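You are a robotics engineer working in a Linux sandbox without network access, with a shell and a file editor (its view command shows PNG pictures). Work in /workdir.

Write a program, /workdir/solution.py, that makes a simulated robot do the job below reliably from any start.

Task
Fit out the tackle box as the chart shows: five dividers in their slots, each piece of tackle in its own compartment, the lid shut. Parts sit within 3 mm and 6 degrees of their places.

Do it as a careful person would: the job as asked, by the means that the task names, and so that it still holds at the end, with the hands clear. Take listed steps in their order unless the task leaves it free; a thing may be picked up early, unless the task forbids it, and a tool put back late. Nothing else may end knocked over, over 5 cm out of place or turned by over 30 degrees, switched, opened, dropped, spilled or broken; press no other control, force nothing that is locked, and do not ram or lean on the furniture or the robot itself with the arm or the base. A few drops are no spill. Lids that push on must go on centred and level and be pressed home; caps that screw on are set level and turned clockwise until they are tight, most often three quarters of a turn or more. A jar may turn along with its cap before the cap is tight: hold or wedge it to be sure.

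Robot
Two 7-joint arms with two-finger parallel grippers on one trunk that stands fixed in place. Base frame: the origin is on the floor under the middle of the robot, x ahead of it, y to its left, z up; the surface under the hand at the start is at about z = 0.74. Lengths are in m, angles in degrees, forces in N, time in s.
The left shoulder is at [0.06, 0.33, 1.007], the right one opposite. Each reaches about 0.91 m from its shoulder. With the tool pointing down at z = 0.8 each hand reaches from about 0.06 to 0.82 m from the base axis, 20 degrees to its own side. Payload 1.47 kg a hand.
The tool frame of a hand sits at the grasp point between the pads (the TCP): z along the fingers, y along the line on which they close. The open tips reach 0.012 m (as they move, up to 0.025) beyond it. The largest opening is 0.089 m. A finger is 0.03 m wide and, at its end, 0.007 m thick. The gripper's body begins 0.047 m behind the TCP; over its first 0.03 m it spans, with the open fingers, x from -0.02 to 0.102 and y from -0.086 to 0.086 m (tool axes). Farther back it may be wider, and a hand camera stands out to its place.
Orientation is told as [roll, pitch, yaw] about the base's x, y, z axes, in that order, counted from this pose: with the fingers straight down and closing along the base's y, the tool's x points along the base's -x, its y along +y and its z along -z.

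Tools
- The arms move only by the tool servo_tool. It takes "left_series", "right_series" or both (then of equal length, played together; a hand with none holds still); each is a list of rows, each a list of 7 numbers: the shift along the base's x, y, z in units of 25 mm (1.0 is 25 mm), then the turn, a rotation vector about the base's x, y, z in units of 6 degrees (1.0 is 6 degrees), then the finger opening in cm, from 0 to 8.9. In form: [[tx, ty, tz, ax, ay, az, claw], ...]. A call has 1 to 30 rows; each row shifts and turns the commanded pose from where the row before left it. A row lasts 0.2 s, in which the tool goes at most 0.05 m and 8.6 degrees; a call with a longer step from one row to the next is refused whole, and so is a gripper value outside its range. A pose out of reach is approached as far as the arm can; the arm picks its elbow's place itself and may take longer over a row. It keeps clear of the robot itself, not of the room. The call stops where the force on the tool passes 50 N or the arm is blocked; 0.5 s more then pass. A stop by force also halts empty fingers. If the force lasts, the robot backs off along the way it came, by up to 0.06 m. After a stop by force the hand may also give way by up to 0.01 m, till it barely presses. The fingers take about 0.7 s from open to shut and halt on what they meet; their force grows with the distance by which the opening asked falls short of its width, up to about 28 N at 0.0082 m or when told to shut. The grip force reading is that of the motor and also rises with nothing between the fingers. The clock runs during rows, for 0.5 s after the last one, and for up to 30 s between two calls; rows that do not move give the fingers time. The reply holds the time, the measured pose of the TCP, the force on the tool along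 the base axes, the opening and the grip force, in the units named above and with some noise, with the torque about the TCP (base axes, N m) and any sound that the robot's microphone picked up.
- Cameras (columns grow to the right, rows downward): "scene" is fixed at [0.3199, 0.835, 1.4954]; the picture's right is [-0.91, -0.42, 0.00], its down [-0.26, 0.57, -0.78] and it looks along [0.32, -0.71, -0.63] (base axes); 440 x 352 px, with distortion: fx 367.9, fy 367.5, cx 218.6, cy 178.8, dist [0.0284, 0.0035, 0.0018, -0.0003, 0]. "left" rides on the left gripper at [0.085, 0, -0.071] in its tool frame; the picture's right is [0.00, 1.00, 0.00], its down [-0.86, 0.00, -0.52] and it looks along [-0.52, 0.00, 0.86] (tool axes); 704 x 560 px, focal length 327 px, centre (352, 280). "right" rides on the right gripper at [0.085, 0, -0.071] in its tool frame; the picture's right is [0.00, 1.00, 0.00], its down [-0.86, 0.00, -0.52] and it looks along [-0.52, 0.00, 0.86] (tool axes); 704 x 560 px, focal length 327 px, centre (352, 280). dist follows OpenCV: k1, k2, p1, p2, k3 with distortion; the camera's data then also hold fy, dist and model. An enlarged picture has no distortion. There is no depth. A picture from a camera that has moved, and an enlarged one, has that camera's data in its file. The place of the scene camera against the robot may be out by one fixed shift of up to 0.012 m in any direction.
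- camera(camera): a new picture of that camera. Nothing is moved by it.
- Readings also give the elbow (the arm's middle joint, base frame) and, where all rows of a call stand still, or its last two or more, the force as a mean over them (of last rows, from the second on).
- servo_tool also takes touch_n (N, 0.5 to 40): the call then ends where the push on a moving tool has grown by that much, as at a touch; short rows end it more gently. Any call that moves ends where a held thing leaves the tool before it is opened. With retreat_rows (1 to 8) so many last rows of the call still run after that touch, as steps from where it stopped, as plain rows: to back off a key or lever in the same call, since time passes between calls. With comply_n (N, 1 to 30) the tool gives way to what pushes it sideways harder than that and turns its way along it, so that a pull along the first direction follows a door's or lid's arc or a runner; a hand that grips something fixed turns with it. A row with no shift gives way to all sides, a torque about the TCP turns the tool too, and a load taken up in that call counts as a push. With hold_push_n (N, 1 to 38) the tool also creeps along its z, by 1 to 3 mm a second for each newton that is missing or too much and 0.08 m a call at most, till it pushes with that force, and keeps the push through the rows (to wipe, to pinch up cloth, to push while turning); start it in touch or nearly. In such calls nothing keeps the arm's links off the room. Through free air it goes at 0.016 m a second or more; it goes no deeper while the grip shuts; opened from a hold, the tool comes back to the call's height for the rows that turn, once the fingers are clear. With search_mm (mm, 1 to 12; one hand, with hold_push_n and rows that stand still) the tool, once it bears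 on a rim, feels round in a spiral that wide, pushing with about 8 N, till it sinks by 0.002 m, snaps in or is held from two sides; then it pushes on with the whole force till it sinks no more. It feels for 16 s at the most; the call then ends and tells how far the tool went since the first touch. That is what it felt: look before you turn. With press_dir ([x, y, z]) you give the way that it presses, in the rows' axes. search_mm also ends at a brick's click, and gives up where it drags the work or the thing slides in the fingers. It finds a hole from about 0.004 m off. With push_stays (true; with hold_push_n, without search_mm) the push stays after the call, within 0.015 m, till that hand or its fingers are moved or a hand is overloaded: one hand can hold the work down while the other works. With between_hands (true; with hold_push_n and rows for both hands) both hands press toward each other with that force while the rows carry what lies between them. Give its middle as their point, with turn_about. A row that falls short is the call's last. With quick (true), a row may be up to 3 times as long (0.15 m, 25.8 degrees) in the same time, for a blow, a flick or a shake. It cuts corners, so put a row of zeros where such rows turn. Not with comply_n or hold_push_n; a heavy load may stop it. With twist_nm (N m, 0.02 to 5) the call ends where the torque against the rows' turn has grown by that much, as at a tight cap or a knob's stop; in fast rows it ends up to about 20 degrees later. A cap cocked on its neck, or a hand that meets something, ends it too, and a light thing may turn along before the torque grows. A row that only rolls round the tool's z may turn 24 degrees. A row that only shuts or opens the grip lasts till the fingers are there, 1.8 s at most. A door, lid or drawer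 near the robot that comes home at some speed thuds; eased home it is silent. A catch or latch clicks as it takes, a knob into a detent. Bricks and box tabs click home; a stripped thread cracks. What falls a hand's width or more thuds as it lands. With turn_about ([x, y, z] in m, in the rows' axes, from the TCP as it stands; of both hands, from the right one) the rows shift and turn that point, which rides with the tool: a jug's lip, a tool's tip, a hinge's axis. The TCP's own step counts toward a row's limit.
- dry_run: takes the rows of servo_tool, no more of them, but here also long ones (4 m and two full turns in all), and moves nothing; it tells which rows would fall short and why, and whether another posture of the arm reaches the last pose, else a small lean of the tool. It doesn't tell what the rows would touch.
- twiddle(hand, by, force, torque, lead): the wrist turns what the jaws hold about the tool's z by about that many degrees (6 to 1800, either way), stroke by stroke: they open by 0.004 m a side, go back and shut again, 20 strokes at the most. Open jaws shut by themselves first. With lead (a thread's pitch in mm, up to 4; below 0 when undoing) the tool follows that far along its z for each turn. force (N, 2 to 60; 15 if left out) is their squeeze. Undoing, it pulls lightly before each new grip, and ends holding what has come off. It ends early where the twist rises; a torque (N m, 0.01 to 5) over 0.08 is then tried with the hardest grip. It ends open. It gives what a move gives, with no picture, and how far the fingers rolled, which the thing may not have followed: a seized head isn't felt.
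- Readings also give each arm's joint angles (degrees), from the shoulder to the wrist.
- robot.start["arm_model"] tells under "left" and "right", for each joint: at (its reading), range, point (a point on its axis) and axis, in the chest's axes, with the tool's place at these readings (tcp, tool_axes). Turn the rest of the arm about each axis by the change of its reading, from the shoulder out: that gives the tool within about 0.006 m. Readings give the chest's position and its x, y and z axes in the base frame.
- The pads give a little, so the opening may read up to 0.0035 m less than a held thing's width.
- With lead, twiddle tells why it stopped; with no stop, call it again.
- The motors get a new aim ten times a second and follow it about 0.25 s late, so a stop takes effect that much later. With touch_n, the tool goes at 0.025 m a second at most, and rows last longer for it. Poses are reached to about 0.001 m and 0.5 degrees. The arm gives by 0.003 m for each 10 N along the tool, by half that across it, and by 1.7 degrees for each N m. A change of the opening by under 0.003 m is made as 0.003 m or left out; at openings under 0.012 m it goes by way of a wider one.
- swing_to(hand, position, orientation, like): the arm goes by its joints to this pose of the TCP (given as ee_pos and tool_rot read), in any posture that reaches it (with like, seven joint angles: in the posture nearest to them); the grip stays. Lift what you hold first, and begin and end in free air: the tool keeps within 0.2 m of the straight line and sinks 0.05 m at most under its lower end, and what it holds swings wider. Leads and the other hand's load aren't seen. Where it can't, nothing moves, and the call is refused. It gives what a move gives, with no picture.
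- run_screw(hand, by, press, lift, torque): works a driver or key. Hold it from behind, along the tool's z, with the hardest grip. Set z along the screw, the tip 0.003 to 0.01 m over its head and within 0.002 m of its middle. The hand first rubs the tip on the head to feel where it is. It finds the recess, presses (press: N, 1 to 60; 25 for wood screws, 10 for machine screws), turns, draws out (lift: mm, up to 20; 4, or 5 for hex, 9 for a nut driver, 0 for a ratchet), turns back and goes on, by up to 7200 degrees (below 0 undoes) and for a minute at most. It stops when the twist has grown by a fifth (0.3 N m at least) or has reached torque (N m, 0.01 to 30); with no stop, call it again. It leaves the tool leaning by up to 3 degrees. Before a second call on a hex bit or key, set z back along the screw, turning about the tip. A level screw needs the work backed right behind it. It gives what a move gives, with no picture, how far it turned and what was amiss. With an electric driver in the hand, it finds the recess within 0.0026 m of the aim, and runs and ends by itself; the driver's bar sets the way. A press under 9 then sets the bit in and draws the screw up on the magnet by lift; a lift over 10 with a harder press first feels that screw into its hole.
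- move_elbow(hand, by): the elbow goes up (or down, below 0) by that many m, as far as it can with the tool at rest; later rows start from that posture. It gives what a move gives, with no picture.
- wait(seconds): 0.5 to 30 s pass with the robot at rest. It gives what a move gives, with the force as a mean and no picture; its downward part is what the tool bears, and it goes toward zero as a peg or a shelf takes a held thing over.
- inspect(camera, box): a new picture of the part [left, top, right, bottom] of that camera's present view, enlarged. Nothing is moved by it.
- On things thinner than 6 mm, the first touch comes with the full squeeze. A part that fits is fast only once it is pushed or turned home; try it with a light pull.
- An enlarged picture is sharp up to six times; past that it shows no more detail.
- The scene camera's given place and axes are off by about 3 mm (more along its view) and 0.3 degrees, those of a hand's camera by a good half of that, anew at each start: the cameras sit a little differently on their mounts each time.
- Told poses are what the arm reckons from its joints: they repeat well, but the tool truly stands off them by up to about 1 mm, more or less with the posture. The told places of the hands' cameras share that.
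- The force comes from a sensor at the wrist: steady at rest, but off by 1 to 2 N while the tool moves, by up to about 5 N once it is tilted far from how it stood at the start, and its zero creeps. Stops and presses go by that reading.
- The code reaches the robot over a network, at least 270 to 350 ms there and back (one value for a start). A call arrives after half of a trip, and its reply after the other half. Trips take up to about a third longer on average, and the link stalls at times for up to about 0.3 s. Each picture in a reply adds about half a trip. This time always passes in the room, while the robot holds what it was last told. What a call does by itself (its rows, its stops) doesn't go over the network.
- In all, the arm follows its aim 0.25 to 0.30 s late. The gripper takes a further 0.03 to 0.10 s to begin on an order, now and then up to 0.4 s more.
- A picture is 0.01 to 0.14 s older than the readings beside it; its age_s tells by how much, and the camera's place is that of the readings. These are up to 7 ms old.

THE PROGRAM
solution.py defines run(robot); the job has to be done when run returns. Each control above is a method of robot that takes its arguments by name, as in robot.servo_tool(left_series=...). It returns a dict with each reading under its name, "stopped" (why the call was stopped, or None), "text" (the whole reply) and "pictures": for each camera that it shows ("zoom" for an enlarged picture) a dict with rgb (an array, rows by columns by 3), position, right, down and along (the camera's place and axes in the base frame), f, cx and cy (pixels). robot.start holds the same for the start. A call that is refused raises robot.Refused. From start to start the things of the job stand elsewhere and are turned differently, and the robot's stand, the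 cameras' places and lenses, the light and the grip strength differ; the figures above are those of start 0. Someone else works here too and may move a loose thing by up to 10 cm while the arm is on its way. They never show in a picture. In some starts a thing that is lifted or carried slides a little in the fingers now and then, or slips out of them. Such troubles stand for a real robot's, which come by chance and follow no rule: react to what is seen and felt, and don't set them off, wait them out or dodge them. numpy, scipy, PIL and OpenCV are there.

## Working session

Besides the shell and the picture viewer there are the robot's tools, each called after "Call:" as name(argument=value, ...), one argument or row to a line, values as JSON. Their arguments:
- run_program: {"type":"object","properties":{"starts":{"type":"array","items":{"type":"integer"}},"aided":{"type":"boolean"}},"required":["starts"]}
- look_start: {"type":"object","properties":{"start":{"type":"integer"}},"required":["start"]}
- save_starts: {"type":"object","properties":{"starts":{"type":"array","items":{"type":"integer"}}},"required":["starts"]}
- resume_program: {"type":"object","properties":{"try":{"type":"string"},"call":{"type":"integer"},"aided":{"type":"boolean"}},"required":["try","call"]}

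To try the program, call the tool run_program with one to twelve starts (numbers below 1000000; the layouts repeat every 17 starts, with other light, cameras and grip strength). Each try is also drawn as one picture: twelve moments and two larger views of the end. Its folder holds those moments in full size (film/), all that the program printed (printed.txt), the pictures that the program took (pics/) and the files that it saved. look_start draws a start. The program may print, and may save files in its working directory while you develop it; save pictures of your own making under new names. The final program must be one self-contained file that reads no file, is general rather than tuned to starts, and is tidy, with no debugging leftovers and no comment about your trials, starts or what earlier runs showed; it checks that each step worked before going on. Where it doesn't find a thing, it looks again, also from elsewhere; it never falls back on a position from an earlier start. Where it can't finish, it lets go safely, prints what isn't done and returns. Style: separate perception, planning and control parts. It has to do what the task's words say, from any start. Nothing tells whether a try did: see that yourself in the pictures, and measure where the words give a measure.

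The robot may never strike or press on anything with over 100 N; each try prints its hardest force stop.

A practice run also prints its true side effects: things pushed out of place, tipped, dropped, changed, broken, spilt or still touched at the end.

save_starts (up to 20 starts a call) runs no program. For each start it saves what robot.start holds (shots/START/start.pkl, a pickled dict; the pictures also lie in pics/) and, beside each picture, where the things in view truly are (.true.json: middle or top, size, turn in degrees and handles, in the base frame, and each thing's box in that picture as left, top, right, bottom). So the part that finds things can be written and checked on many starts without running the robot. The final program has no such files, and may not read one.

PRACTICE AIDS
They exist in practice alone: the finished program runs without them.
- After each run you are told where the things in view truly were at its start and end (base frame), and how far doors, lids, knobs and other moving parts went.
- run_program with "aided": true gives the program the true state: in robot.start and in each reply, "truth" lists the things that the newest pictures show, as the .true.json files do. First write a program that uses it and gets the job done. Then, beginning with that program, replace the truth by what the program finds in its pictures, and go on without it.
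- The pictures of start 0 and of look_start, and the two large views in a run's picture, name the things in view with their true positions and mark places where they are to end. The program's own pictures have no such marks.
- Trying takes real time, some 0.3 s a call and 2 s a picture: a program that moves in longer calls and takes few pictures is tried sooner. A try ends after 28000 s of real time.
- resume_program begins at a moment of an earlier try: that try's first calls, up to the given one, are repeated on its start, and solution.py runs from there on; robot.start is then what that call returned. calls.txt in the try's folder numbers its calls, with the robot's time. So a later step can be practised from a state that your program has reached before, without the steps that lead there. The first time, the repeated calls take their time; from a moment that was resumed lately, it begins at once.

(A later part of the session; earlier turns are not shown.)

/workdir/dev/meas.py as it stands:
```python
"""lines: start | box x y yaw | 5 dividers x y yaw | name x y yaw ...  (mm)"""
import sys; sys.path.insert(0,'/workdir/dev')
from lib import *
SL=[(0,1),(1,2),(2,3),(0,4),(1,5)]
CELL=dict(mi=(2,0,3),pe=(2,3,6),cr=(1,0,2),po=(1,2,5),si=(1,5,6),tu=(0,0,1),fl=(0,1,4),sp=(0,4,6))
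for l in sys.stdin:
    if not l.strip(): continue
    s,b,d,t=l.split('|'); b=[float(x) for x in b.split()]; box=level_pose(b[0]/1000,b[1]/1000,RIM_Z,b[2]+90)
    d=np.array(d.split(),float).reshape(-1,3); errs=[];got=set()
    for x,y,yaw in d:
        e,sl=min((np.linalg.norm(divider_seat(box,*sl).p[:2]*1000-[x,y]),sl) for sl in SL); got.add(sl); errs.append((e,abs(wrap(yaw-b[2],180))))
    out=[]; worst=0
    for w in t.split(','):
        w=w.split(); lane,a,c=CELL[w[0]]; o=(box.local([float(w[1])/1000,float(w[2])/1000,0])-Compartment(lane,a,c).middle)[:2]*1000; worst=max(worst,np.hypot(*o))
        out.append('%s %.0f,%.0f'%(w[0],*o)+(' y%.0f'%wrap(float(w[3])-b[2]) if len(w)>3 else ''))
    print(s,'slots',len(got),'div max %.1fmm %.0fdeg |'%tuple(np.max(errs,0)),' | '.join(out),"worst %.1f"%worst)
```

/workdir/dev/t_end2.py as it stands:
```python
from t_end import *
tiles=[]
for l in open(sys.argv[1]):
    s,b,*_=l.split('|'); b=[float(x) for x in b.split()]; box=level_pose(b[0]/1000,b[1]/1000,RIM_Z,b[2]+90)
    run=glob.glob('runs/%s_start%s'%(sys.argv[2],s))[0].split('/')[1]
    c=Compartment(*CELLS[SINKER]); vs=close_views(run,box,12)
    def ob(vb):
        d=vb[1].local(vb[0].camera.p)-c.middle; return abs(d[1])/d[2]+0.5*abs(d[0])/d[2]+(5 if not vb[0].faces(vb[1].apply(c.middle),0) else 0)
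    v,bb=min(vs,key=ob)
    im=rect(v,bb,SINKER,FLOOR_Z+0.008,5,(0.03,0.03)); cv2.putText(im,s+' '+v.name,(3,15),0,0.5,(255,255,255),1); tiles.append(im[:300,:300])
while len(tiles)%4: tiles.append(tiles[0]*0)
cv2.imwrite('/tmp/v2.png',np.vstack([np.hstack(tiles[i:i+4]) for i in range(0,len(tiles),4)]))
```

Call:
run_program(
  starts=[466,467,468,469,470,471,472,473,474,475],
)

```text
start 466: the program ran to its end; ended at 964 s after 495 calls; force stops 0; side effects: none; picture: runs/064_start466/film.png
truly, at the start (base frame, m): tackle box middle [0.539, -0.085, 0.758], turned -88.0 degrees; yellow divider middle [0.56, 0.242, 0.767], turned -107.0 degrees; yellow divider middle [0.548, 0.203, 0.767], turned -107.0 degrees; yellow divider middle [0.536, 0.165, 0.767], turned -107.0 degrees; yellow divider middle [0.525, 0.127, 0.767], turned -107.0 degrees; yellow divider middle [0.513, 0.089, 0.767], turned -107.0 degrees; green minnow lure middle [0.408, -0.071, 0.748], turned 75.0 degrees; pink pencil lure middle [0.49, -0.335, 0.76], turned -90.0 degrees; orange crank lure middle [0.48, -0.454, 0.76], turned -90.0 degrees; red popper lure middle [0.697, -0.265, 0.748], turned 74.0 degrees; bell sinker middle [0.533, -0.455, 0.763], turned -90.0 degrees; purple bead tub middle [0.362, -0.337, 0.751], turned -42.0 degrees; white float middle [0.409, -0.254, 0.748], turned 4.0 degrees; blue leader spool middle [0.644, -0.415, 0.754], turned 34.0 degrees; divider board middle [0.536, 0.165, 0.75], turned -107.0 degrees; tackle box lid middle [0.673, -0.08, 0.847], turned to 125.0 degrees (shut 0.0, open 125.0)
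truly, at the end (base frame, m): tackle box middle [0.53, -0.085, 0.758], turned -89.0 degrees; yellow divider middle [0.474, -0.011, 0.759], turned -89.0 degrees; yellow divider middle [0.529, -0.048, 0.759], turned -89.0 degrees; yellow divider middle [0.584, -0.084, 0.759], turned 92.0 degrees; yellow divider middle [0.476, -0.124, 0.759], turned -88.0 degrees; yellow divider middle [0.532, -0.161, 0.759], turned -89.0 degrees; green minnow lure middle [0.582, -0.026, 0.752], turned -89.0 degrees; pink pencil lure middle [0.587, -0.141, 0.752], turned -88.0 degrees; orange crank lure middle [0.528, -0.01, 0.752], turned -87.0 degrees; red popper lure middle [0.53, -0.104, 0.752], turned -87.0 degrees; bell sinker middle [0.532, -0.183, 0.755], turned -179.0 degrees; purple bead tub middle [0.473, 0.007, 0.755], turned -70.0 degrees; white float middle [0.475, -0.069, 0.752], turned -90.0 degrees; blue leader spool middle [0.477, -0.162, 0.752], turned 55.0 degrees; tackle board middle [0.515, -0.385, 0.75], turned -90.0 degrees; divider board middle [0.539, 0.174, 0.75], turned -107.0 degrees
truly, parts that move: tackle box lid turns from 0 (shut) to 125 (open) degrees: 125 at the start, -0 to 125 on the way, -0 at the end
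The tackle box is fitted out and shut.

start 467: the program ran to its end; ended at 1064 s after 582 calls; force stops 0; side effects: none; picture: runs/064_start467/film.png
truly, at the start (base frame, m): tackle box middle [0.623, -0.016, 0.758], turned -89.0 degrees; yellow divider middle [0.603, 0.299, 0.767], turned -91.0 degrees; yellow divider middle [0.603, 0.259, 0.767], turned -91.0 degrees; yellow divider middle [0.603, 0.219, 0.767], turned -91.0 degrees; yellow divider middle [0.602, 0.179, 0.767], turned -91.0 degrees; yellow divider middle [0.602, 0.139, 0.767], turned -91.0 degrees; green minnow lure middle [0.513, -0.265, 0.76], turned -79.0 degrees; pink pencil lure middle [0.59, -0.285, 0.76], turned -90.0 degrees; orange crank lure middle [0.58, -0.404, 0.76], turned -90.0 degrees; red popper lure middle [0.479, -0.083, 0.748], turned 19.0 degrees; bell sinker middle [0.633, -0.405, 0.763], turned -90.0 degrees; purple bead tub middle [0.463, -0.46, 0.751], turned 123.0 degrees; white float middle [0.697, -0.477, 0.748], turned -146.0 degrees; blue leader spool middle [0.764, -0.367, 0.748], turned 70.0 degrees; tackle board middle [0.615, -0.335, 0.75], turned -90.0 degrees; divider board middle [0.603, 0.219, 0.75], turned -91.0 degrees
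truly, at the end (base frame, m): tackle box middle [0.616, -0.021, 0.758], turned -84.0 degrees; yellow divider middle [0.555, 0.048, 0.759], turned -84.0 degrees; yellow divider middle [0.612, 0.017, 0.759], turned -83.0 degrees; yellow divider middle [0.67, -0.015, 0.759], turned 96.0 degrees; yellow divider middle [0.567, -0.064, 0.759], turned -84.0 degrees; yellow divider middle [0.624, -0.096, 0.759], turned -84.0 degrees; green minnow lure middle [0.664, 0.042, 0.752], turned -85.0 degrees; pink pencil lure middle [0.676, -0.071, 0.752], turned -84.0 degrees; orange crank lure middle [0.608, 0.055, 0.752], turned -82.0 degrees; red popper lure middle [0.619, -0.039, 0.752], turned -84.0 degrees; bell sinker middle [0.627, -0.116, 0.755], turned 141.0 degrees; purple bead tub middle [0.553, 0.067, 0.755], turned 87.0 degrees; white float middle [0.561, -0.007, 0.752], turned -84.0 degrees; blue leader spool middle [0.572, -0.101, 0.752], turned 89.0 degrees; tackle board middle [0.615, -0.335, 0.75], turned -90.0 degrees; divider board middle [0.603, 0.213, 0.75], turned -90.0 degrees
truly, parts that move: tackle box lid turns from 0 (shut) to 125 (open) degrees: 125 at the start, -0 to 125 on the way, -0 at the end
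Setback: the divider didn't go in.
Setback: the sinker slipped out.
The tackle box is fitted out and shut.

start 468: the program ran to its end; ended at 1013 s after 550 calls; force stops 0; side effects: none; picture: runs/064_start468/film.png
truly, at the start (base frame, m): tackle box middle [0.645, -0.085, 0.758], turned -101.0 degrees; yellow divider middle [0.615, 0.25, 0.767], turned -90.0 degrees; yellow divider middle [0.615, 0.21, 0.767], turned -90.0 degrees; yellow divider middle [0.615, 0.17, 0.767], turned -90.0 degrees; yellow divider middle [0.615, 0.13, 0.767], turned -90.0 degrees; yellow divider middle [0.615, 0.09, 0.767], turned -90.0 degrees; green minnow lure middle [0.458, -0.174, 0.748], turned -73.0 degrees; pink pencil lure middle [0.621, -0.336, 0.76], turned -97.0 degrees; orange crank lure middle [0.597, -0.453, 0.76], turned -97.0 degrees; red popper lure middle [0.733, -0.396, 0.76], turned 159.0 degrees; bell sinker middle [0.65, -0.46, 0.763], turned -97.0 degrees; purple bead tub middle [0.456, -0.518, 0.751], turned 144.0 degrees; white float middle [0.503, -0.426, 0.751], turned -175.0 degrees; blue leader spool middle [0.465, -0.267, 0.748], turned -164.0 degrees; divider board middle [0.615, 0.17, 0.75], turned -90.0 degrees
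truly, at the end (base frame, m): tackle box middle [0.644, -0.088, 0.758], turned -100.0 degrees; yellow divider middle [0.605, -0.004, 0.759], turned -99.0 degrees; yellow divider middle [0.651, -0.051, 0.759], turned -99.0 degrees; yellow divider middle [0.698, -0.097, 0.759], turned -99.0 degrees; yellow divider middle [0.585, -0.116, 0.759], turned -99.0 degrees; yellow divider middle [0.631, -0.162, 0.759], turned -99.0 degrees; green minnow lure middle [0.707, -0.041, 0.752], turned -101.0 degrees; pink pencil lure middle [0.688, -0.154, 0.752], turned -100.0 degrees; orange crank lure middle [0.657, -0.012, 0.752], turned -100.0 degrees; red popper lure middle [0.641, -0.106, 0.752], turned -102.0 degrees; bell sinker middle [0.628, -0.181, 0.755], turned -162.0 degrees; purple bead tub middle [0.609, 0.016, 0.755], turned 93.0 degrees; white float middle [0.594, -0.059, 0.752], turned -101.0 degrees; blue leader spool middle [0.577, -0.153, 0.752], turned 127.0 degrees; tackle board middle [0.64, -0.388, 0.75], turned -97.0 degrees
truly, parts that move: tackle box lid turns from 0 (shut) to 125 (open) degrees: 125 at the start, -0 to 125 on the way, -0 at the end
Setback: the sinker has moved.
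The tackle box is fitted out and shut.

start 469: the program ran to its end; ended at 1014 s after 538 calls; force stops 0; side effects: none; picture: runs/064_start469/film.png
truly, at the start (base frame, m): tackle box middle [0.481, -0.006, 0.758], turned -93.0 degrees; yellow divider middle [0.467, 0.344, 0.767], turned -96.0 degrees; yellow divider middle [0.463, 0.304, 0.767], turned -96.0 degrees; yellow divider middle [0.459, 0.264, 0.767], turned -96.0 degrees; yellow divider middle [0.455, 0.225, 0.767], turned -96.0 degrees; yellow divider middle [0.451, 0.185, 0.767], turned -96.0 degrees; green minnow lure middle [0.293, -0.26, 0.748], turned 103.0 degrees; pink pencil lure middle [0.44, -0.235, 0.76], turned -90.0 degrees; orange crank lure middle [0.43, -0.354, 0.76], turned -90.0 degrees; red popper lure middle [0.438, -0.441, 0.748], turned -60.0 degrees; bell sinker middle [0.483, -0.355, 0.763], turned -90.0 degrees; purple bead tub middle [0.592, -0.297, 0.751], turned -78.0 degrees; white float middle [0.615, -0.413, 0.748], turned 64.0 degrees; blue leader spool middle [0.598, -0.178, 0.748], turned 121.0 degrees; tackle board middle [0.465, -0.285, 0.75], turned -90.0 degrees; tackle box lid middle [0.615, -0.014, 0.847], turned to 125.0 degrees (shut 0.0, open 125.0)
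truly, at the end (base frame, m): tackle box middle [0.476, -0.01, 0.758], turned -93.0 degrees; yellow divider middle [0.426, 0.069, 0.759], turned -93.0 degrees; yellow divider middle [0.478, 0.028, 0.759], turned -93.0 degrees; yellow divider middle [0.53, -0.013, 0.759], turned 87.0 degrees; yellow divider middle [0.42, -0.045, 0.759], turned -93.0 degrees; yellow divider middle [0.472, -0.085, 0.759], turned -93.0 degrees; green minnow lure middle [0.533, 0.045, 0.752], turned -93.0 degrees; pink pencil lure middle [0.528, -0.07, 0.752], turned -93.0 degrees; orange crank lure middle [0.48, 0.065, 0.752], turned -94.0 degrees; red popper lure middle [0.475, -0.028, 0.752], turned -93.0 degrees; bell sinker middle [0.47, -0.104, 0.755], turned 178.0 degrees; purple bead tub middle [0.427, 0.088, 0.755], turned 148.0 degrees; white float middle [0.423, 0.011, 0.752], turned -93.0 degrees; blue leader spool middle [0.417, -0.082, 0.752], turned 73.0 degrees; tackle board middle [0.465, -0.285, 0.75], turned -90.0 degrees; divider board middle [0.459, 0.261, 0.75], turned -96.0 degrees
truly, parts that move: tackle box lid turns from 0 (shut) to 125 (open) degrees: 125 at the start, -0 to 125 on the way, -0 at the end
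The tackle box is fitted out and shut.

start 470: the program ran to its end; ended at 1288 s after 710 calls; force stops 0; side effects: none; picture: runs/064_start470/film.png
truly, at the start (base frame, m): tackle box middle [0.638, -0.003, 0.758], turned -93.0 degrees; yellow divider middle [0.605, 0.333, 0.767], turned -91.0 degrees; yellow divider middle [0.604, 0.293, 0.767], turned -91.0 degrees; yellow divider middle [0.604, 0.253, 0.767], turned -91.0 degrees; yellow divider middle [0.603, 0.213, 0.767], turned -91.0 degrees; yellow divider middle [0.602, 0.173, 0.767], turned -91.0 degrees; green minnow lure middle [0.463, -0.209, 0.748], turned 131.0 degrees; pink pencil lure middle [0.614, -0.234, 0.76], turned -96.0 degrees; orange crank lure middle [0.591, -0.351, 0.76], turned -96.0 degrees; red popper lure middle [0.763, -0.297, 0.748], turned -96.0 degrees; bell sinker middle [0.644, -0.358, 0.763], turned -96.0 degrees; purple bead tub middle [0.448, -0.291, 0.751], turned -151.0 degrees; white float middle [0.486, -0.133, 0.748], turned 177.0 degrees; blue leader spool middle [0.736, -0.415, 0.758], turned 115.0 degrees; divider board middle [0.604, 0.253, 0.75], turned -91.0 degrees; tackle board middle [0.633, -0.286, 0.75], turned -96.0 degrees
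truly, at the end (base frame, m): tackle box middle [0.633, -0.003, 0.758], turned -91.0 degrees; yellow divider middle [0.581, 0.074, 0.759], turned -91.0 degrees; yellow divider middle [0.634, 0.034, 0.759], turned -91.0 degrees; yellow divider middle [0.687, -0.005, 0.759], turned -92.0 degrees; yellow divider middle [0.579, -0.039, 0.759], turned -91.0 degrees; yellow divider middle [0.631, -0.079, 0.759], turned -91.0 degrees; green minnow lure middle [0.687, 0.051, 0.752], turned -92.0 degrees; pink pencil lure middle [0.688, -0.062, 0.752], turned -91.0 degrees; orange crank lure middle [0.636, 0.072, 0.752], turned -91.0 degrees; red popper lure middle [0.633, -0.022, 0.752], turned -93.0 degrees; bell sinker middle [0.631, -0.101, 0.755], turned 116.0 degrees; purple bead tub middle [0.582, 0.093, 0.755], turned 74.0 degrees; white float middle [0.58, 0.017, 0.752], turned -91.0 degrees; blue leader spool middle [0.578, -0.079, 0.752], turned 119.0 degrees; divider board middle [0.603, 0.246, 0.75], turned -90.0 degrees; tackle board middle [0.633, -0.286, 0.75], turned -96.0 degrees
truly, parts that move: tackle box lid turns from 0 (shut) to 125 (open) degrees: 125 at the start, -0 to 125 on the way, -0 at the end
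Setback: the divider slipped out.
Setback: no way to take the divider was found.
Setback: the divider has moved.
Setback: the divider has moved.
Setback: the divider has moved.
Setback: the divider has moved.
Setback: the divider has moved.
Setback: the crank has moved.
The tackle box is fitted out and shut.

start 471: the program ran to its end; ended at 1052 s after 534 calls; force stops 0; side effects: none; picture: runs/064_start471/film.png
truly, at the start (base frame, m): tackle box middle [0.57, 0.017, 0.758], turned -93.0 degrees; yellow divider middle [0.566, 0.338, 0.767], turned -92.0 degrees; yellow divider middle [0.564, 0.298, 0.767], turned -92.0 degrees; yellow divider middle [0.563, 0.258, 0.767], turned -92.0 degrees; yellow divider middle [0.561, 0.218, 0.767], turned -92.0 degrees; yellow divider middle [0.56, 0.178, 0.767], turned -92.0 degrees; green minnow lure middle [0.723, -0.165, 0.748], turned -32.0 degrees; pink pencil lure middle [0.54, -0.235, 0.76], turned -90.0 degrees; orange crank lure middle [0.53, -0.354, 0.76], turned -90.0 degrees; red popper lure middle [0.709, -0.313, 0.748], turned 81.0 degrees; bell sinker middle [0.583, -0.355, 0.763], turned -90.0 degrees; purple bead tub middle [0.411, -0.241, 0.751], turned 105.0 degrees; white float middle [0.434, -0.383, 0.751], turned -175.0 degrees; blue leader spool middle [0.624, -0.426, 0.748], turned 40.0 degrees; tackle board middle [0.565, -0.285, 0.75], turned -90.0 degrees; tackle box lid middle [0.705, 0.01, 0.847], turned to 125.0 degrees (shut 0.0, open 125.0)
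truly, at the end (base frame, m): tackle box middle [0.567, 0.013, 0.758], turned -93.0 degrees; yellow divider middle [0.518, 0.091, 0.759], turned -93.0 degrees; yellow divider middle [0.569, 0.051, 0.759], turned -93.0 degrees; yellow divider middle [0.621, 0.01, 0.759], turned 86.0 degrees; yellow divider middle [0.511, -0.021, 0.759], turned -93.0 degrees; yellow divider middle [0.563, -0.063, 0.759], turned -93.0 degrees; green minnow lure middle [0.624, 0.067, 0.752], turned -93.0 degrees; pink pencil lure middle [0.617, -0.047, 0.752], turned -94.0 degrees; orange crank lure middle [0.571, 0.089, 0.752], turned -95.0 degrees; red popper lure middle [0.565, -0.006, 0.752], turned -93.0 degrees; purple bead tub middle [0.518, 0.11, 0.755], turned -131.0 degrees; white float middle [0.513, 0.036, 0.752], turned -96.0 degrees; blue leader spool middle [0.509, -0.06, 0.752], turned 141.0 degrees; tackle board middle [0.565, -0.285, 0.75], turned -90.0 degrees; divider board middle [0.562, 0.248, 0.75], turned -92.0 degrees
truly, parts that move: tackle box lid turns from 0 (shut) to 125 (open) degrees: 125 at the start, -0 to 125 on the way, -0 at the end
The tackle box is fitted out and shut.

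start 472: the program ran to its end; ended at 1140 s after 627 calls; force stops 0; side effects: none; picture: runs/064_start472/film.png
truly, at the start (base frame, m): tackle box middle [0.635, 0.07, 0.758], turned -99.0 degrees; yellow divider middle [0.624, 0.396, 0.767], turned -89.0 degrees; yellow divider middle [0.624, 0.356, 0.767], turned -89.0 degrees; yellow divider middle [0.625, 0.316, 0.767], turned -89.0 degrees; yellow divider middle [0.625, 0.276, 0.767], turned -89.0 degrees; yellow divider middle [0.625, 0.236, 0.767], turned -89.0 degrees; green minnow lure middle [0.473, -0.232, 0.748], turned -120.0 degrees; pink pencil lure middle [0.588, -0.162, 0.76], turned -89.0 degrees; orange crank lure middle [0.579, -0.281, 0.76], turned -89.0 degrees; red popper lure middle [0.456, -0.044, 0.748], turned 119.0 degrees; bell sinker middle [0.632, -0.281, 0.763], turned -89.0 degrees; purple bead tub middle [0.702, -0.224, 0.763], turned -108.0 degrees; white float middle [0.709, -0.352, 0.748], turned -145.0 degrees; blue leader spool middle [0.518, -0.333, 0.758], turned 172.0 degrees; tackle board middle [0.614, -0.212, 0.75], turned -89.0 degrees; divider board middle [0.625, 0.316, 0.75], turned -89.0 degrees
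truly, at the end (base frame, m): tackle box middle [0.614, 0.061, 0.758], turned -100.0 degrees; yellow divider middle [0.574, 0.145, 0.759], turned -100.0 degrees; yellow divider middle [0.621, 0.098, 0.759], turned -99.0 degrees; yellow divider middle [0.667, 0.052, 0.759], turned 80.0 degrees; yellow divider middle [0.555, 0.033, 0.759], turned -100.0 degrees; yellow divider middle [0.601, -0.013, 0.759], turned -100.0 degrees; green minnow lure middle [0.678, 0.108, 0.752], turned -101.0 degrees; pink pencil lure middle [0.659, -0.005, 0.752], turned -102.0 degrees; orange crank lure middle [0.628, 0.136, 0.752], turned -101.0 degrees; red popper lure middle [0.612, 0.043, 0.752], turned -100.0 degrees; bell sinker middle [0.598, -0.032, 0.755], turned -144.0 degrees; purple bead tub middle [0.578, 0.162, 0.755], turned 63.0 degrees; white float middle [0.566, 0.089, 0.752], turned -99.0 degrees; blue leader spool middle [0.549, -0.005, 0.752], turned -96.0 degrees; divider board middle [0.625, 0.304, 0.75], turned -88.0 degrees; tackle board middle [0.614, -0.212, 0.75], turned -89.0 degrees
truly, parts that move: tackle box lid turns from 0 (shut) to 125 (open) degrees: 125 at the start, -0 to 125 on the way, -0 at the end
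Setback: the divider didn't go in.
Setback: the divider didn't go in.
The tackle box is fitted out and shut.

start 473: the program ran to its end; ended at 1037 s after 545 calls; force stops 0; side effects: none; picture: runs/064_start473/film.png
truly, at the start (base frame, m): tackle box middle [0.541, 0.023, 0.758], turned -83.0 degrees; yellow divider middle [0.538, 0.349, 0.767], turned -96.0 degrees; yellow divider middle [0.534, 0.309, 0.767], turned -96.0 degrees; yellow divider middle [0.53, 0.269, 0.767], turned -96.0 degrees; yellow divider middle [0.526, 0.229, 0.767], turned -96.0 degrees; yellow divider middle [0.522, 0.19, 0.767], turned -96.0 degrees; green minnow lure middle [0.621, -0.241, 0.76], turned 101.0 degrees; pink pencil lure middle [0.49, -0.235, 0.76], turned -90.0 degrees; orange crank lure middle [0.48, -0.354, 0.76], turned -90.0 degrees; red popper lure middle [0.372, -0.103, 0.748], turned 8.0 degrees; bell sinker middle [0.533, -0.355, 0.763], turned -90.0 degrees; purple bead tub middle [0.656, -0.33, 0.751], turned 122.0 degrees; white float middle [0.471, -0.47, 0.748], turned 83.0 degrees; blue leader spool middle [0.691, -0.153, 0.748], turned -3.0 degrees; tackle board middle [0.515, -0.285, 0.75], turned -90.0 degrees; tackle box lid middle [0.675, 0.038, 0.847], turned to 125.0 degrees (shut 0.0, open 125.0)
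truly, at the end (base frame, m): tackle box middle [0.533, 0.022, 0.758], turned -85.0 degrees; yellow divider middle [0.473, 0.093, 0.759], turned -86.0 degrees; yellow divider middle [0.53, 0.059, 0.759], turned -85.0 degrees; yellow divider middle [0.587, 0.027, 0.759], turned 95.0 degrees; yellow divider middle [0.483, -0.02, 0.759], turned -86.0 degrees; yellow divider middle [0.54, -0.053, 0.759], turned -86.0 degrees; green minnow lure middle [0.581, 0.085, 0.752], turned -85.0 degrees; pink pencil lure middle [0.593, -0.031, 0.752], turned -85.0 degrees; orange crank lure middle [0.528, 0.098, 0.752], turned -84.0 degrees; red popper lure middle [0.535, 0.005, 0.752], turned -87.0 degrees; bell sinker middle [0.541, -0.073, 0.755], turned -149.0 degrees; purple bead tub middle [0.472, 0.112, 0.755], turned 112.0 degrees; white float middle [0.478, 0.036, 0.752], turned -84.0 degrees; blue leader spool middle [0.485, -0.059, 0.752], turned -104.0 degrees; tackle board middle [0.515, -0.285, 0.75], turned -90.0 degrees; divider board middle [0.531, 0.274, 0.75], turned -96.0 degrees
truly, parts that move: tackle box lid turns from 0 (shut) to 125 (open) degrees: 125 at the start, -0 to 125 on the way, -0 at the end
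The tackle box is fitted out and shut.

start 474: the program ran to its end; ended at 1110 s after 559 calls; force stops 0; side effects: none; picture: runs/064_start474/film.png
truly, at the start (base frame, m): tackle box middle [0.631, -0.041, 0.758], turned -110.0 degrees; yellow divider middle [0.615, 0.3, 0.767], turned -90.0 degrees; yellow divider middle [0.615, 0.26, 0.767], turned -90.0 degrees; yellow divider middle [0.615, 0.22, 0.767], turned -90.0 degrees; yellow divider middle [0.615, 0.18, 0.767], turned -90.0 degrees; yellow divider middle [0.615, 0.14, 0.767], turned -90.0 degrees; green minnow lure middle [0.479, -0.428, 0.748], turned -90.0 degrees; pink pencil lure middle [0.59, -0.285, 0.76], turned -90.0 degrees; orange crank lure middle [0.58, -0.404, 0.76], turned -90.0 degrees; red popper lure middle [0.746, -0.366, 0.748], turned 95.0 degrees; bell sinker middle [0.633, -0.405, 0.763], turned -90.0 degrees; purple bead tub middle [0.464, -0.145, 0.751], turned -125.0 degrees; white float middle [0.776, -0.233, 0.748], turned -29.0 degrees; blue leader spool middle [0.53, -0.335, 0.76], turned -128.0 degrees; divider board middle [0.615, 0.22, 0.75], turned -90.0 degrees; tackle box lid middle [0.758, -0.087, 0.847], turned to 125.0 degrees (shut 0.0, open 125.0)
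truly, at the end (base frame, m): tackle box middle [0.626, -0.045, 0.758], turned -109.0 degrees; yellow divider middle [0.599, 0.044, 0.759], turned -109.0 degrees; yellow divider middle [0.639, -0.009, 0.759], turned -108.0 degrees; yellow divider middle [0.678, -0.062, 0.759], turned 71.0 degrees; yellow divider middle [0.563, -0.064, 0.759], turned -109.0 degrees; yellow divider middle [0.602, -0.116, 0.759], turned -109.0 degrees; green minnow lure middle [0.697, -0.008, 0.752], turned -110.0 degrees; pink pencil lure middle [0.66, -0.116, 0.752], turned -108.0 degrees; orange crank lure middle [0.651, 0.028, 0.752], turned -109.0 degrees; red popper lure middle [0.62, -0.062, 0.752], turned -108.0 degrees; purple bead tub middle [0.606, 0.061, 0.755], turned 170.0 degrees; white float middle [0.581, -0.011, 0.752], turned -108.0 degrees; blue leader spool middle [0.55, -0.098, 0.752], turned 79.0 degrees; tackle board middle [0.615, -0.335, 0.75], turned -90.0 degrees; divider board middle [0.615, 0.214, 0.75], turned -89.0 degrees
truly, parts that move: tackle box lid turns from 0 (shut) to 125 (open) degrees: 125 at the start, -0 to 125 on the way, -0 at the end
Setback: the fingers were blocked at the minnow.
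The tackle box is fitted out and shut.

start 475: the program ran to its end; ended at 1460 s after 736 calls; force stops 0; side effects: none; picture: runs/064_start475/film.png
truly, at the start (base frame, m): tackle box middle [0.593, -0.033, 0.758], turned -89.0 degrees; yellow divider middle [0.534, 0.339, 0.767], turned -80.0 degrees; yellow divider middle [0.54, 0.299, 0.767], turned -80.0 degrees; yellow divider middle [0.547, 0.26, 0.767], turned -80.0 degrees; yellow divider middle [0.554, 0.22, 0.767], turned -80.0 degrees; yellow divider middle [0.561, 0.181, 0.767], turned -80.0 degrees; green minnow lure middle [0.689, -0.442, 0.748], turned 4.0 degrees; pink pencil lure middle [0.54, -0.235, 0.76], turned -90.0 degrees; orange crank lure middle [0.53, -0.354, 0.76], turned -90.0 degrees; red popper lure middle [0.615, -0.212, 0.762], turned -117.0 degrees; bell sinker middle [0.583, -0.355, 0.763], turned -90.0 degrees; purple bead tub middle [0.459, -0.088, 0.751], turned 39.0 degrees; white float middle [0.749, -0.36, 0.748], turned 135.0 degrees; blue leader spool middle [0.459, -0.374, 0.76], turned -92.0 degrees; divider board middle [0.547, 0.26, 0.75], turned -80.0 degrees; tackle box lid middle [0.727, -0.03, 0.847], turned to 125.0 degrees (shut 0.0, open 125.0)
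truly, at the end (base frame, m): tackle box middle [0.592, -0.037, 0.758], turned -88.0 degrees; yellow divider middle [0.536, 0.037, 0.759], turned -87.0 degrees; yellow divider middle [0.591, 0.001, 0.759], turned -88.0 degrees; yellow divider middle [0.646, -0.035, 0.759], turned 92.0 degrees; yellow divider middle [0.54, -0.077, 0.759], turned -88.0 degrees; yellow divider middle [0.595, -0.112, 0.759], turned 92.0 degrees; green minnow lure middle [0.644, 0.023, 0.752], turned -89.0 degrees; pink pencil lure middle [0.649, -0.092, 0.752], turned -88.0 degrees; orange crank lure middle [0.588, 0.038, 0.752], turned -88.0 degrees; red popper lure middle [0.593, -0.054, 0.752], turned -89.0 degrees; bell sinker middle [0.596, -0.133, 0.755], turned -167.0 degrees; purple bead tub middle [0.535, 0.056, 0.755], turned -97.0 degrees; white float middle [1.054, -0.017, 0.748], turned -161.0 degrees; blue leader spool middle [0.543, -0.115, 0.752], turned 0.0 degrees; tackle board middle [0.565, -0.285, 0.75], turned -90.0 degrees; divider board middle [0.548, 0.253, 0.75], turned -81.0 degrees
truly, parts that move: tackle box lid turns from 0 (shut) to 125 (open) degrees: 125 at the start, 125 to 125 on the way, 125 at the end
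Setback: the fingers missed the crank.
Setback: the float slipped out.
Setback: the float wasn't found.
Setback: the float wasn't found.
Setback: the float wasn't found.
Setback: the float wasn't found.
Not done: the float; the lid.
```

```bash
cd /workdir && cat dev/r059.txt | head -3; cat dev/meas2.py; cat > dev/r064.txt <<'E'
466|530 -85 -89|474 -11 -89,529 -48 -89,584 -84 92,476 -124 -88,532 -161 -89|mi 582 -26 -89,pe 587 -141 -88,cr 528 -10 -87,po 530 -104 -87,si 532 -183,tu 473 7,fl 475 -69 -90,sp 477 -162
467|616 -21 -84|555 48 -84,612 17 -83,670 -15 96,567 -64 -84,624 -96 -84|mi 664 42 -85,pe 676 -71 -84,cr 608 55 -82,po 619 -39 -84,si 627 -116,tu 553 67,fl 561 -7 -84,sp 572 -101
468|644 -88 -100|605 -4 -99,651 -51 -99,698 -97 -99,585 -116 -99,631 -162 -99|mi 707 -41 -101,pe 688 -154 -100,cr 657 -12 -100,po 641 -106 -102,si 628 -181,tu 609 16,fl 594 -59 -101,sp 577 -153
469|476 -10 -93|426 69 -93,478 28 -93,530 -13 87,420 -45 -93,472 -85 -93|mi 533 45 -93,pe 528 -70 -93,cr 480 65 -94,po 475 -28 -93,si 470 -104,tu 427 88,fl 423 11 -93,sp 417 -82
470|633 -3 -91|581 74 -91,634 34 -91,687 -5 -92,579 -39 -91,631 -79 -91|mi 687 51 -92,pe 688 -62 -91,cr 636 72 -91,po 633 -22 -93,si 631 -101,tu 582 93,fl 580 17 -91,sp 578 -79
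471|567 13 -93|518 91 -93,569 51 -93,621 10 86,511 -21 -93,563 -63 -93|mi 624 67 -93,pe 617 -47 -94,cr 571 89 -95,po 565 -6 -93,tu 518 110,fl 513 36 -96,sp 509 -60
472|614 61 -100|574 145 -100,621 98 -99,667 52 80,555 33 -100,601 -13 -100|mi 678 108 -101,pe 659 -5 -102,cr 628 136 -101,po 612 43 -100,si 598 -32,tu 578 162,fl 566 89 -99,sp 549 -5
473|533 22 -85|473 93 -86,530 59 -85,587 27 95,483 -20 -86,540 -53 -86|mi 581 85 -85,pe 593 -31 -85,cr 528 98 -84,po 535 5 -87,si 541 -73,tu 472 112,fl 478 36 -84,sp 485 -59
474|626 -45 -109|599 44 -109,639 -9 -108,678 -62 71,563 -64 -109,602 -116 -109|mi 697 -8 -110,pe 660 -116 -108,cr 651 28 -109,po 620 -62 -108,tu 606 61,fl 581 -11 -108,sp 550 -98
475|592 -37 -88|536 37 -87,591 1 -88,646 -35 92,540 -77 -88,595 -112 92|mi 644 23 -89,pe 649 -92 -88,cr 588 38 -88,po 593 -54 -89,si 596 -133,tu 535 56,sp 543 -115
E
python3 dev/meas2.py < dev/r064.txt; python3 dev/t_end2.py dev/r064.txt 064
```

```text
456|536 23 -84|474 92 -84 532 60 -84 589 29 97 486 -21 -84 544 -52 -84|mi 583 87 -84,pe 597 -29 -84,cr 527 98 -84,po 538 6 -85,si 546 -71,tu 471 110,fl 480 37 -83,sp 490 -58
457|630 -42 -110|605 47 -110 643 -7 -110 680 -61 69 566 -59 -110 603 -113 -110|mi 699 -5 -110,pe 662 -114 -111,cr 656 31 -111,po 623 -61 -110,tu 611 65,fl 586 -6 -110,sp 552 -94
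458|589 -37 -87|532 36 -87 588 1 -87 643 -35 93 537 -77 -87 592 -112 -87|mi 640 22 -87,pe 645 -91 -88,cr 585 39 -88,po 590 -55 -87,si 593 -132,tu 531 55,fl 534 -22 -87,sp 539 -116
"""as meas.py, but the box pose is fitted to its own and the dividers' rounded places"""
import sys; sys.path.insert(0,'/workdir/dev')
from lib import *
SL=[(0,1),(1,2),(2,3),(0,4),(1,5)]
CELL=dict(mi=(2,0,3),pe=(2,3,6),cr=(1,0,2),po=(1,2,5),si=(1,5,6),tu=(0,0,1),fl=(0,1,4),sp=(0,4,6))
def refine(b,d):
    box=level_pose(b[0]/1000,b[1]/1000,RIM_Z,b[2]+90)
    sl=[min(SL,key=lambda sl:np.linalg.norm(divider_seat(box,*sl).p[:2]*1000-q[:2])) for q in d]
    def f(v):
        B=level_pose(v[0]/1000,v[1]/1000,RIM_Z,v[2]+90)
        return np.concatenate([(v-b)/0.29]+[(divider_seat(B,*s).p[:2]*1000-q[:2])/0.45 for s,q in zip(sl,d)])
    v=least_squares(f,np.array(b,float),bounds=(np.array(b)-.5,np.array(b)+.5)).x
    return level_pose(v[0]/1000,v[1]/1000,RIM_Z,v[2]+90),sl
if __name__=='__main__':
  A={}
  for l in sys.stdin:
    if not l.strip(): continue
    s,b,d,t=l.split('|'); b=[float(x) for x in b.split()]; d=np.array(d.split(),float).reshape(-1,3)
    box,sl=refine(b,d); by=box.yaw-90
    errs=[(np.linalg.norm(divider_seat(box,*k).p[:2]*1000-q[:2]),abs(wrap(q[2]-by,180))) for k,q in zip(sl,d)]
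    out=[]; worst=0
    for w in t.split(','):
        w=w.split(); o=(box.local([float(w[1])/1000,float(w[2])/1000,0])-Compartment(*CELL[w[0]]).middle)[:2]*1000; worst=max(worst,np.hypot(*o))
        A.setdefault(w[0],[]).append(o)
        out.append('%s %.1f,%.1f'%(w[0],*o)+(' y%.0f'%wrap(float(w[3])-by) if len(w)>3 else ''))
    print(s,len(set(sl)),'div %.1f %.0f|'%tuple(np.max(errs,0)),'|'.join(out),"WORST %.1f"%worst)
  for k,v in A.items(): print(k,np.mean(v,0).round(1),np.std(v,0).round(1))Traceback (most recent call last):
  File "/workdir/dev/meas2.py", line 18, in <module>
    s,b,d,t=l.split('|'); b=[float(x) for x in b.split()]; d=np.array(d.split(),float).reshape(-1,3)
                                                             ~~~~~~~~^^^^^^^^^^^^^^^^^
ValueError: could not convert string to float: '-89,529'
```

View /workdir/runs/064_start475/film.png

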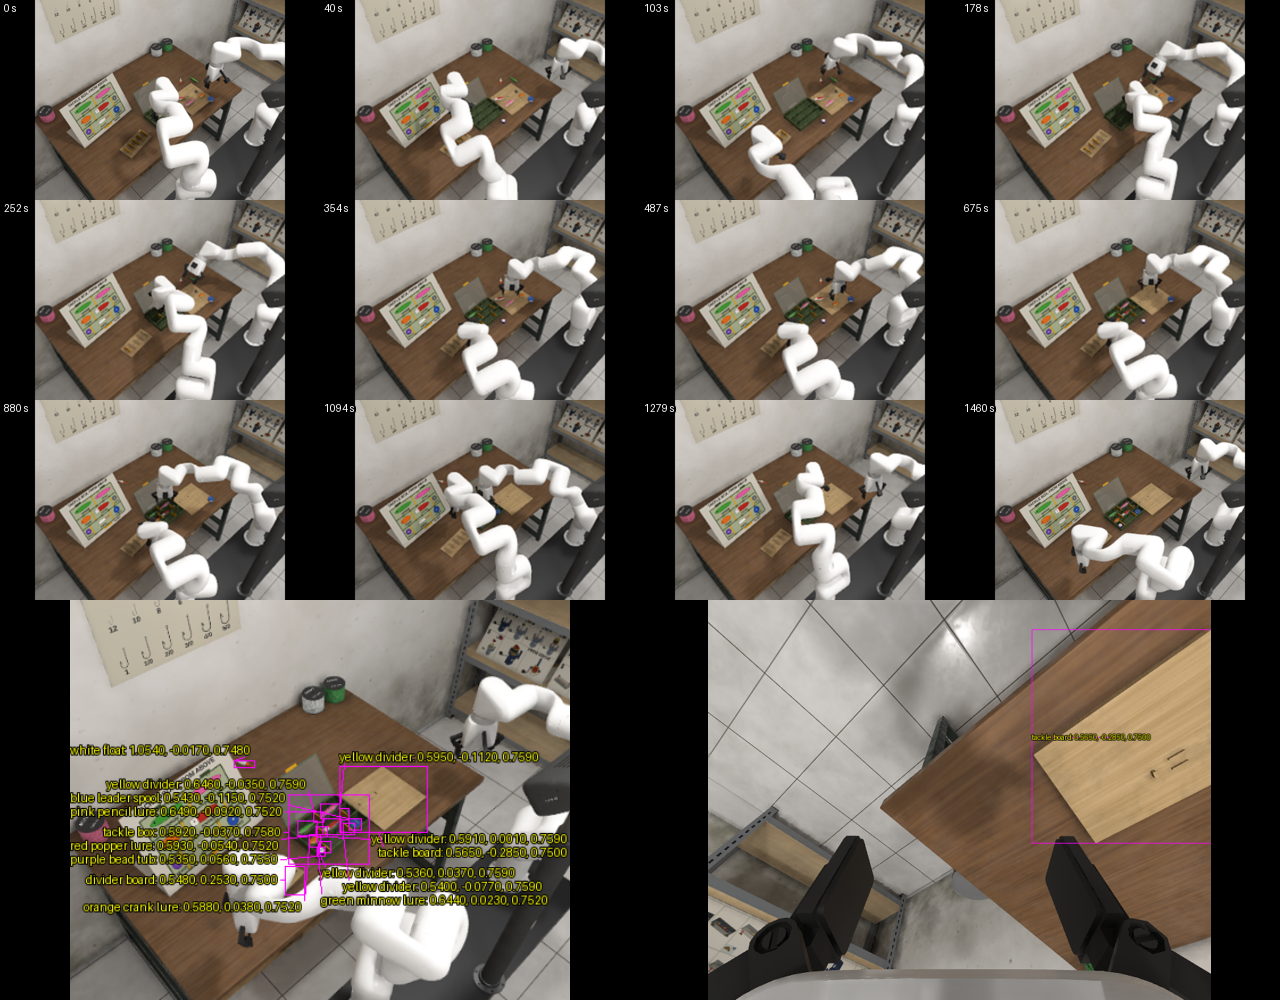

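```bash
cd /workdir && python3 - <<'E'
L=[]
for l in open('dev/r064.txt'):
    s,b,d,t=l.rstrip('\n').split('|'); L.append('|'.join([s,b,d.replace(',',' '),t]))
open('dev/r064.txt','w').write('\n'.join(L)+'\n')
E
python3 dev/meas2.py < dev/r064.txt; python3 dev/t_end2.py dev/r064.txt 064; ls runs/064_start475; grep -n "" runs/064_start475/calls.txt | sed -n 1,5p
```

```text
466 5 div 0.7 1| mi -0.6,0.9 y-0|pe 1.9,0.3 y1|cr -0.3,-0.8 y2|po -0.3,0.1 y2|si 0.0,-2.9|tu -0.9,-1.5|fl -0.5,-1.4 y-1|sp -0.5,0.5 WORST 2.9
467 5 div 0.5 1| mi 0.1,0.3 y-1|pe 0.1,1.1 y-0|cr -0.2,0.3 y2|po 0.8,0.5 y-0|si 0.7,-0.8|tu 0.4,-0.8|fl 0.5,0.8 y-0|sp 1.6,1.1 WORST 1.9
468 5 div 0.6 1| mi -0.6,-0.1 y-1|pe 0.5,-0.2 y0|cr -0.9,0.9 y0|po -0.2,0.4 y-2|si 0.1,0.4|tu 0.9,1.2|fl -0.7,0.8 y-1|sp -1.0,0.2 WORST 1.5
469 5 div 0.7 0| mi -0.0,0.6 y0|pe 1.2,-0.0 y0|cr -0.0,-1.1 y-1|po -0.0,0.7 y0|si -0.9,0.6|tu -0.2,0.2|fl -0.0,-0.9 y0|sp -1.0,0.9 WORST 1.3
470 5 div 0.9 1| mi -1.5,-1.7 y-1|pe 2.3,-0.2 y0|cr 1.0,-0.9 y0|po 0.3,0.0 y-2|si 0.3,-2.9|tu 0.5,-0.0|fl 0.4,0.0 y0|sp 0.8,-1.1 WORST 2.9
471 5 div 0.8 1| mi -0.3,-0.1 y0|pe -0.8,0.2 y-1|cr -0.4,0.0 y-2|po -1.0,-0.2 y0|tu -0.5,-0.8|fl -1.3,1.1 y-3|sp 0.1,-0.1 WORST 1.7
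472 5 div 0.6 1| mi 0.8,-0.0 y-1|pe 1.6,-0.1 y-2|cr 0.7,0.1 y-1|po 1.0,0.6 y-0|si 0.2,0.4|tu 0.9,-1.8|fl 1.7,0.3 y1|sp 1.3,-0.3 WORST 2.0
473 5 div 0.6 1| mi -1.0,1.3 y0|pe 0.9,-0.8 y0|cr 1.4,-0.0 y1|po 0.3,1.7 y-2|si -0.5,-0.5|tu 0.8,-0.0|fl 0.2,-0.2 y1|sp -1.1,-0.5 WORST 1.7
474 5 div 0.7 1| mi 1.2,0.4 y-1|pe 0.7,0.7 y1|cr 0.1,0.9 y-0|po -0.5,0.6 y1|tu 0.9,-1.1|fl 0.2,-1.2 y1|sp -1.3,1.3 WORST 1.8
475 5 div 0.7 1| mi -0.2,0.8 y-1|pe 0.8,0.2 y-0|cr -1.6,-1.1 y-0|po 0.1,1.7 y-1|si 0.4,-1.3|tu 0.0,-0.1|sp 2.0,-0.3 WORST 2.1
mi [-0.2  0.2] [0.7 0.8]
pe [0.9 0.1] [0.9 0.5]
cr [-0.  -0.2] [0.8 0.7]
po [0.1 0.6] [0.6 0.6]
si [ 0.  -0.9] [0.5 1.3]
tu [ 0.3 -0.5] [0.6 0.8]
fl [ 0.1 -0.1] [0.8 0.9]
sp [0.1 0.2] [1.2 0.7]
calls.txt
film
film.png
pics
printed.txt
solution.py
1:1 2.7 s servo_tool
2:2 3.0 s camera
3:3 6.0 s servo_tool
4:4 6.3 s camera
5:5 9.6 s servo_tool
```

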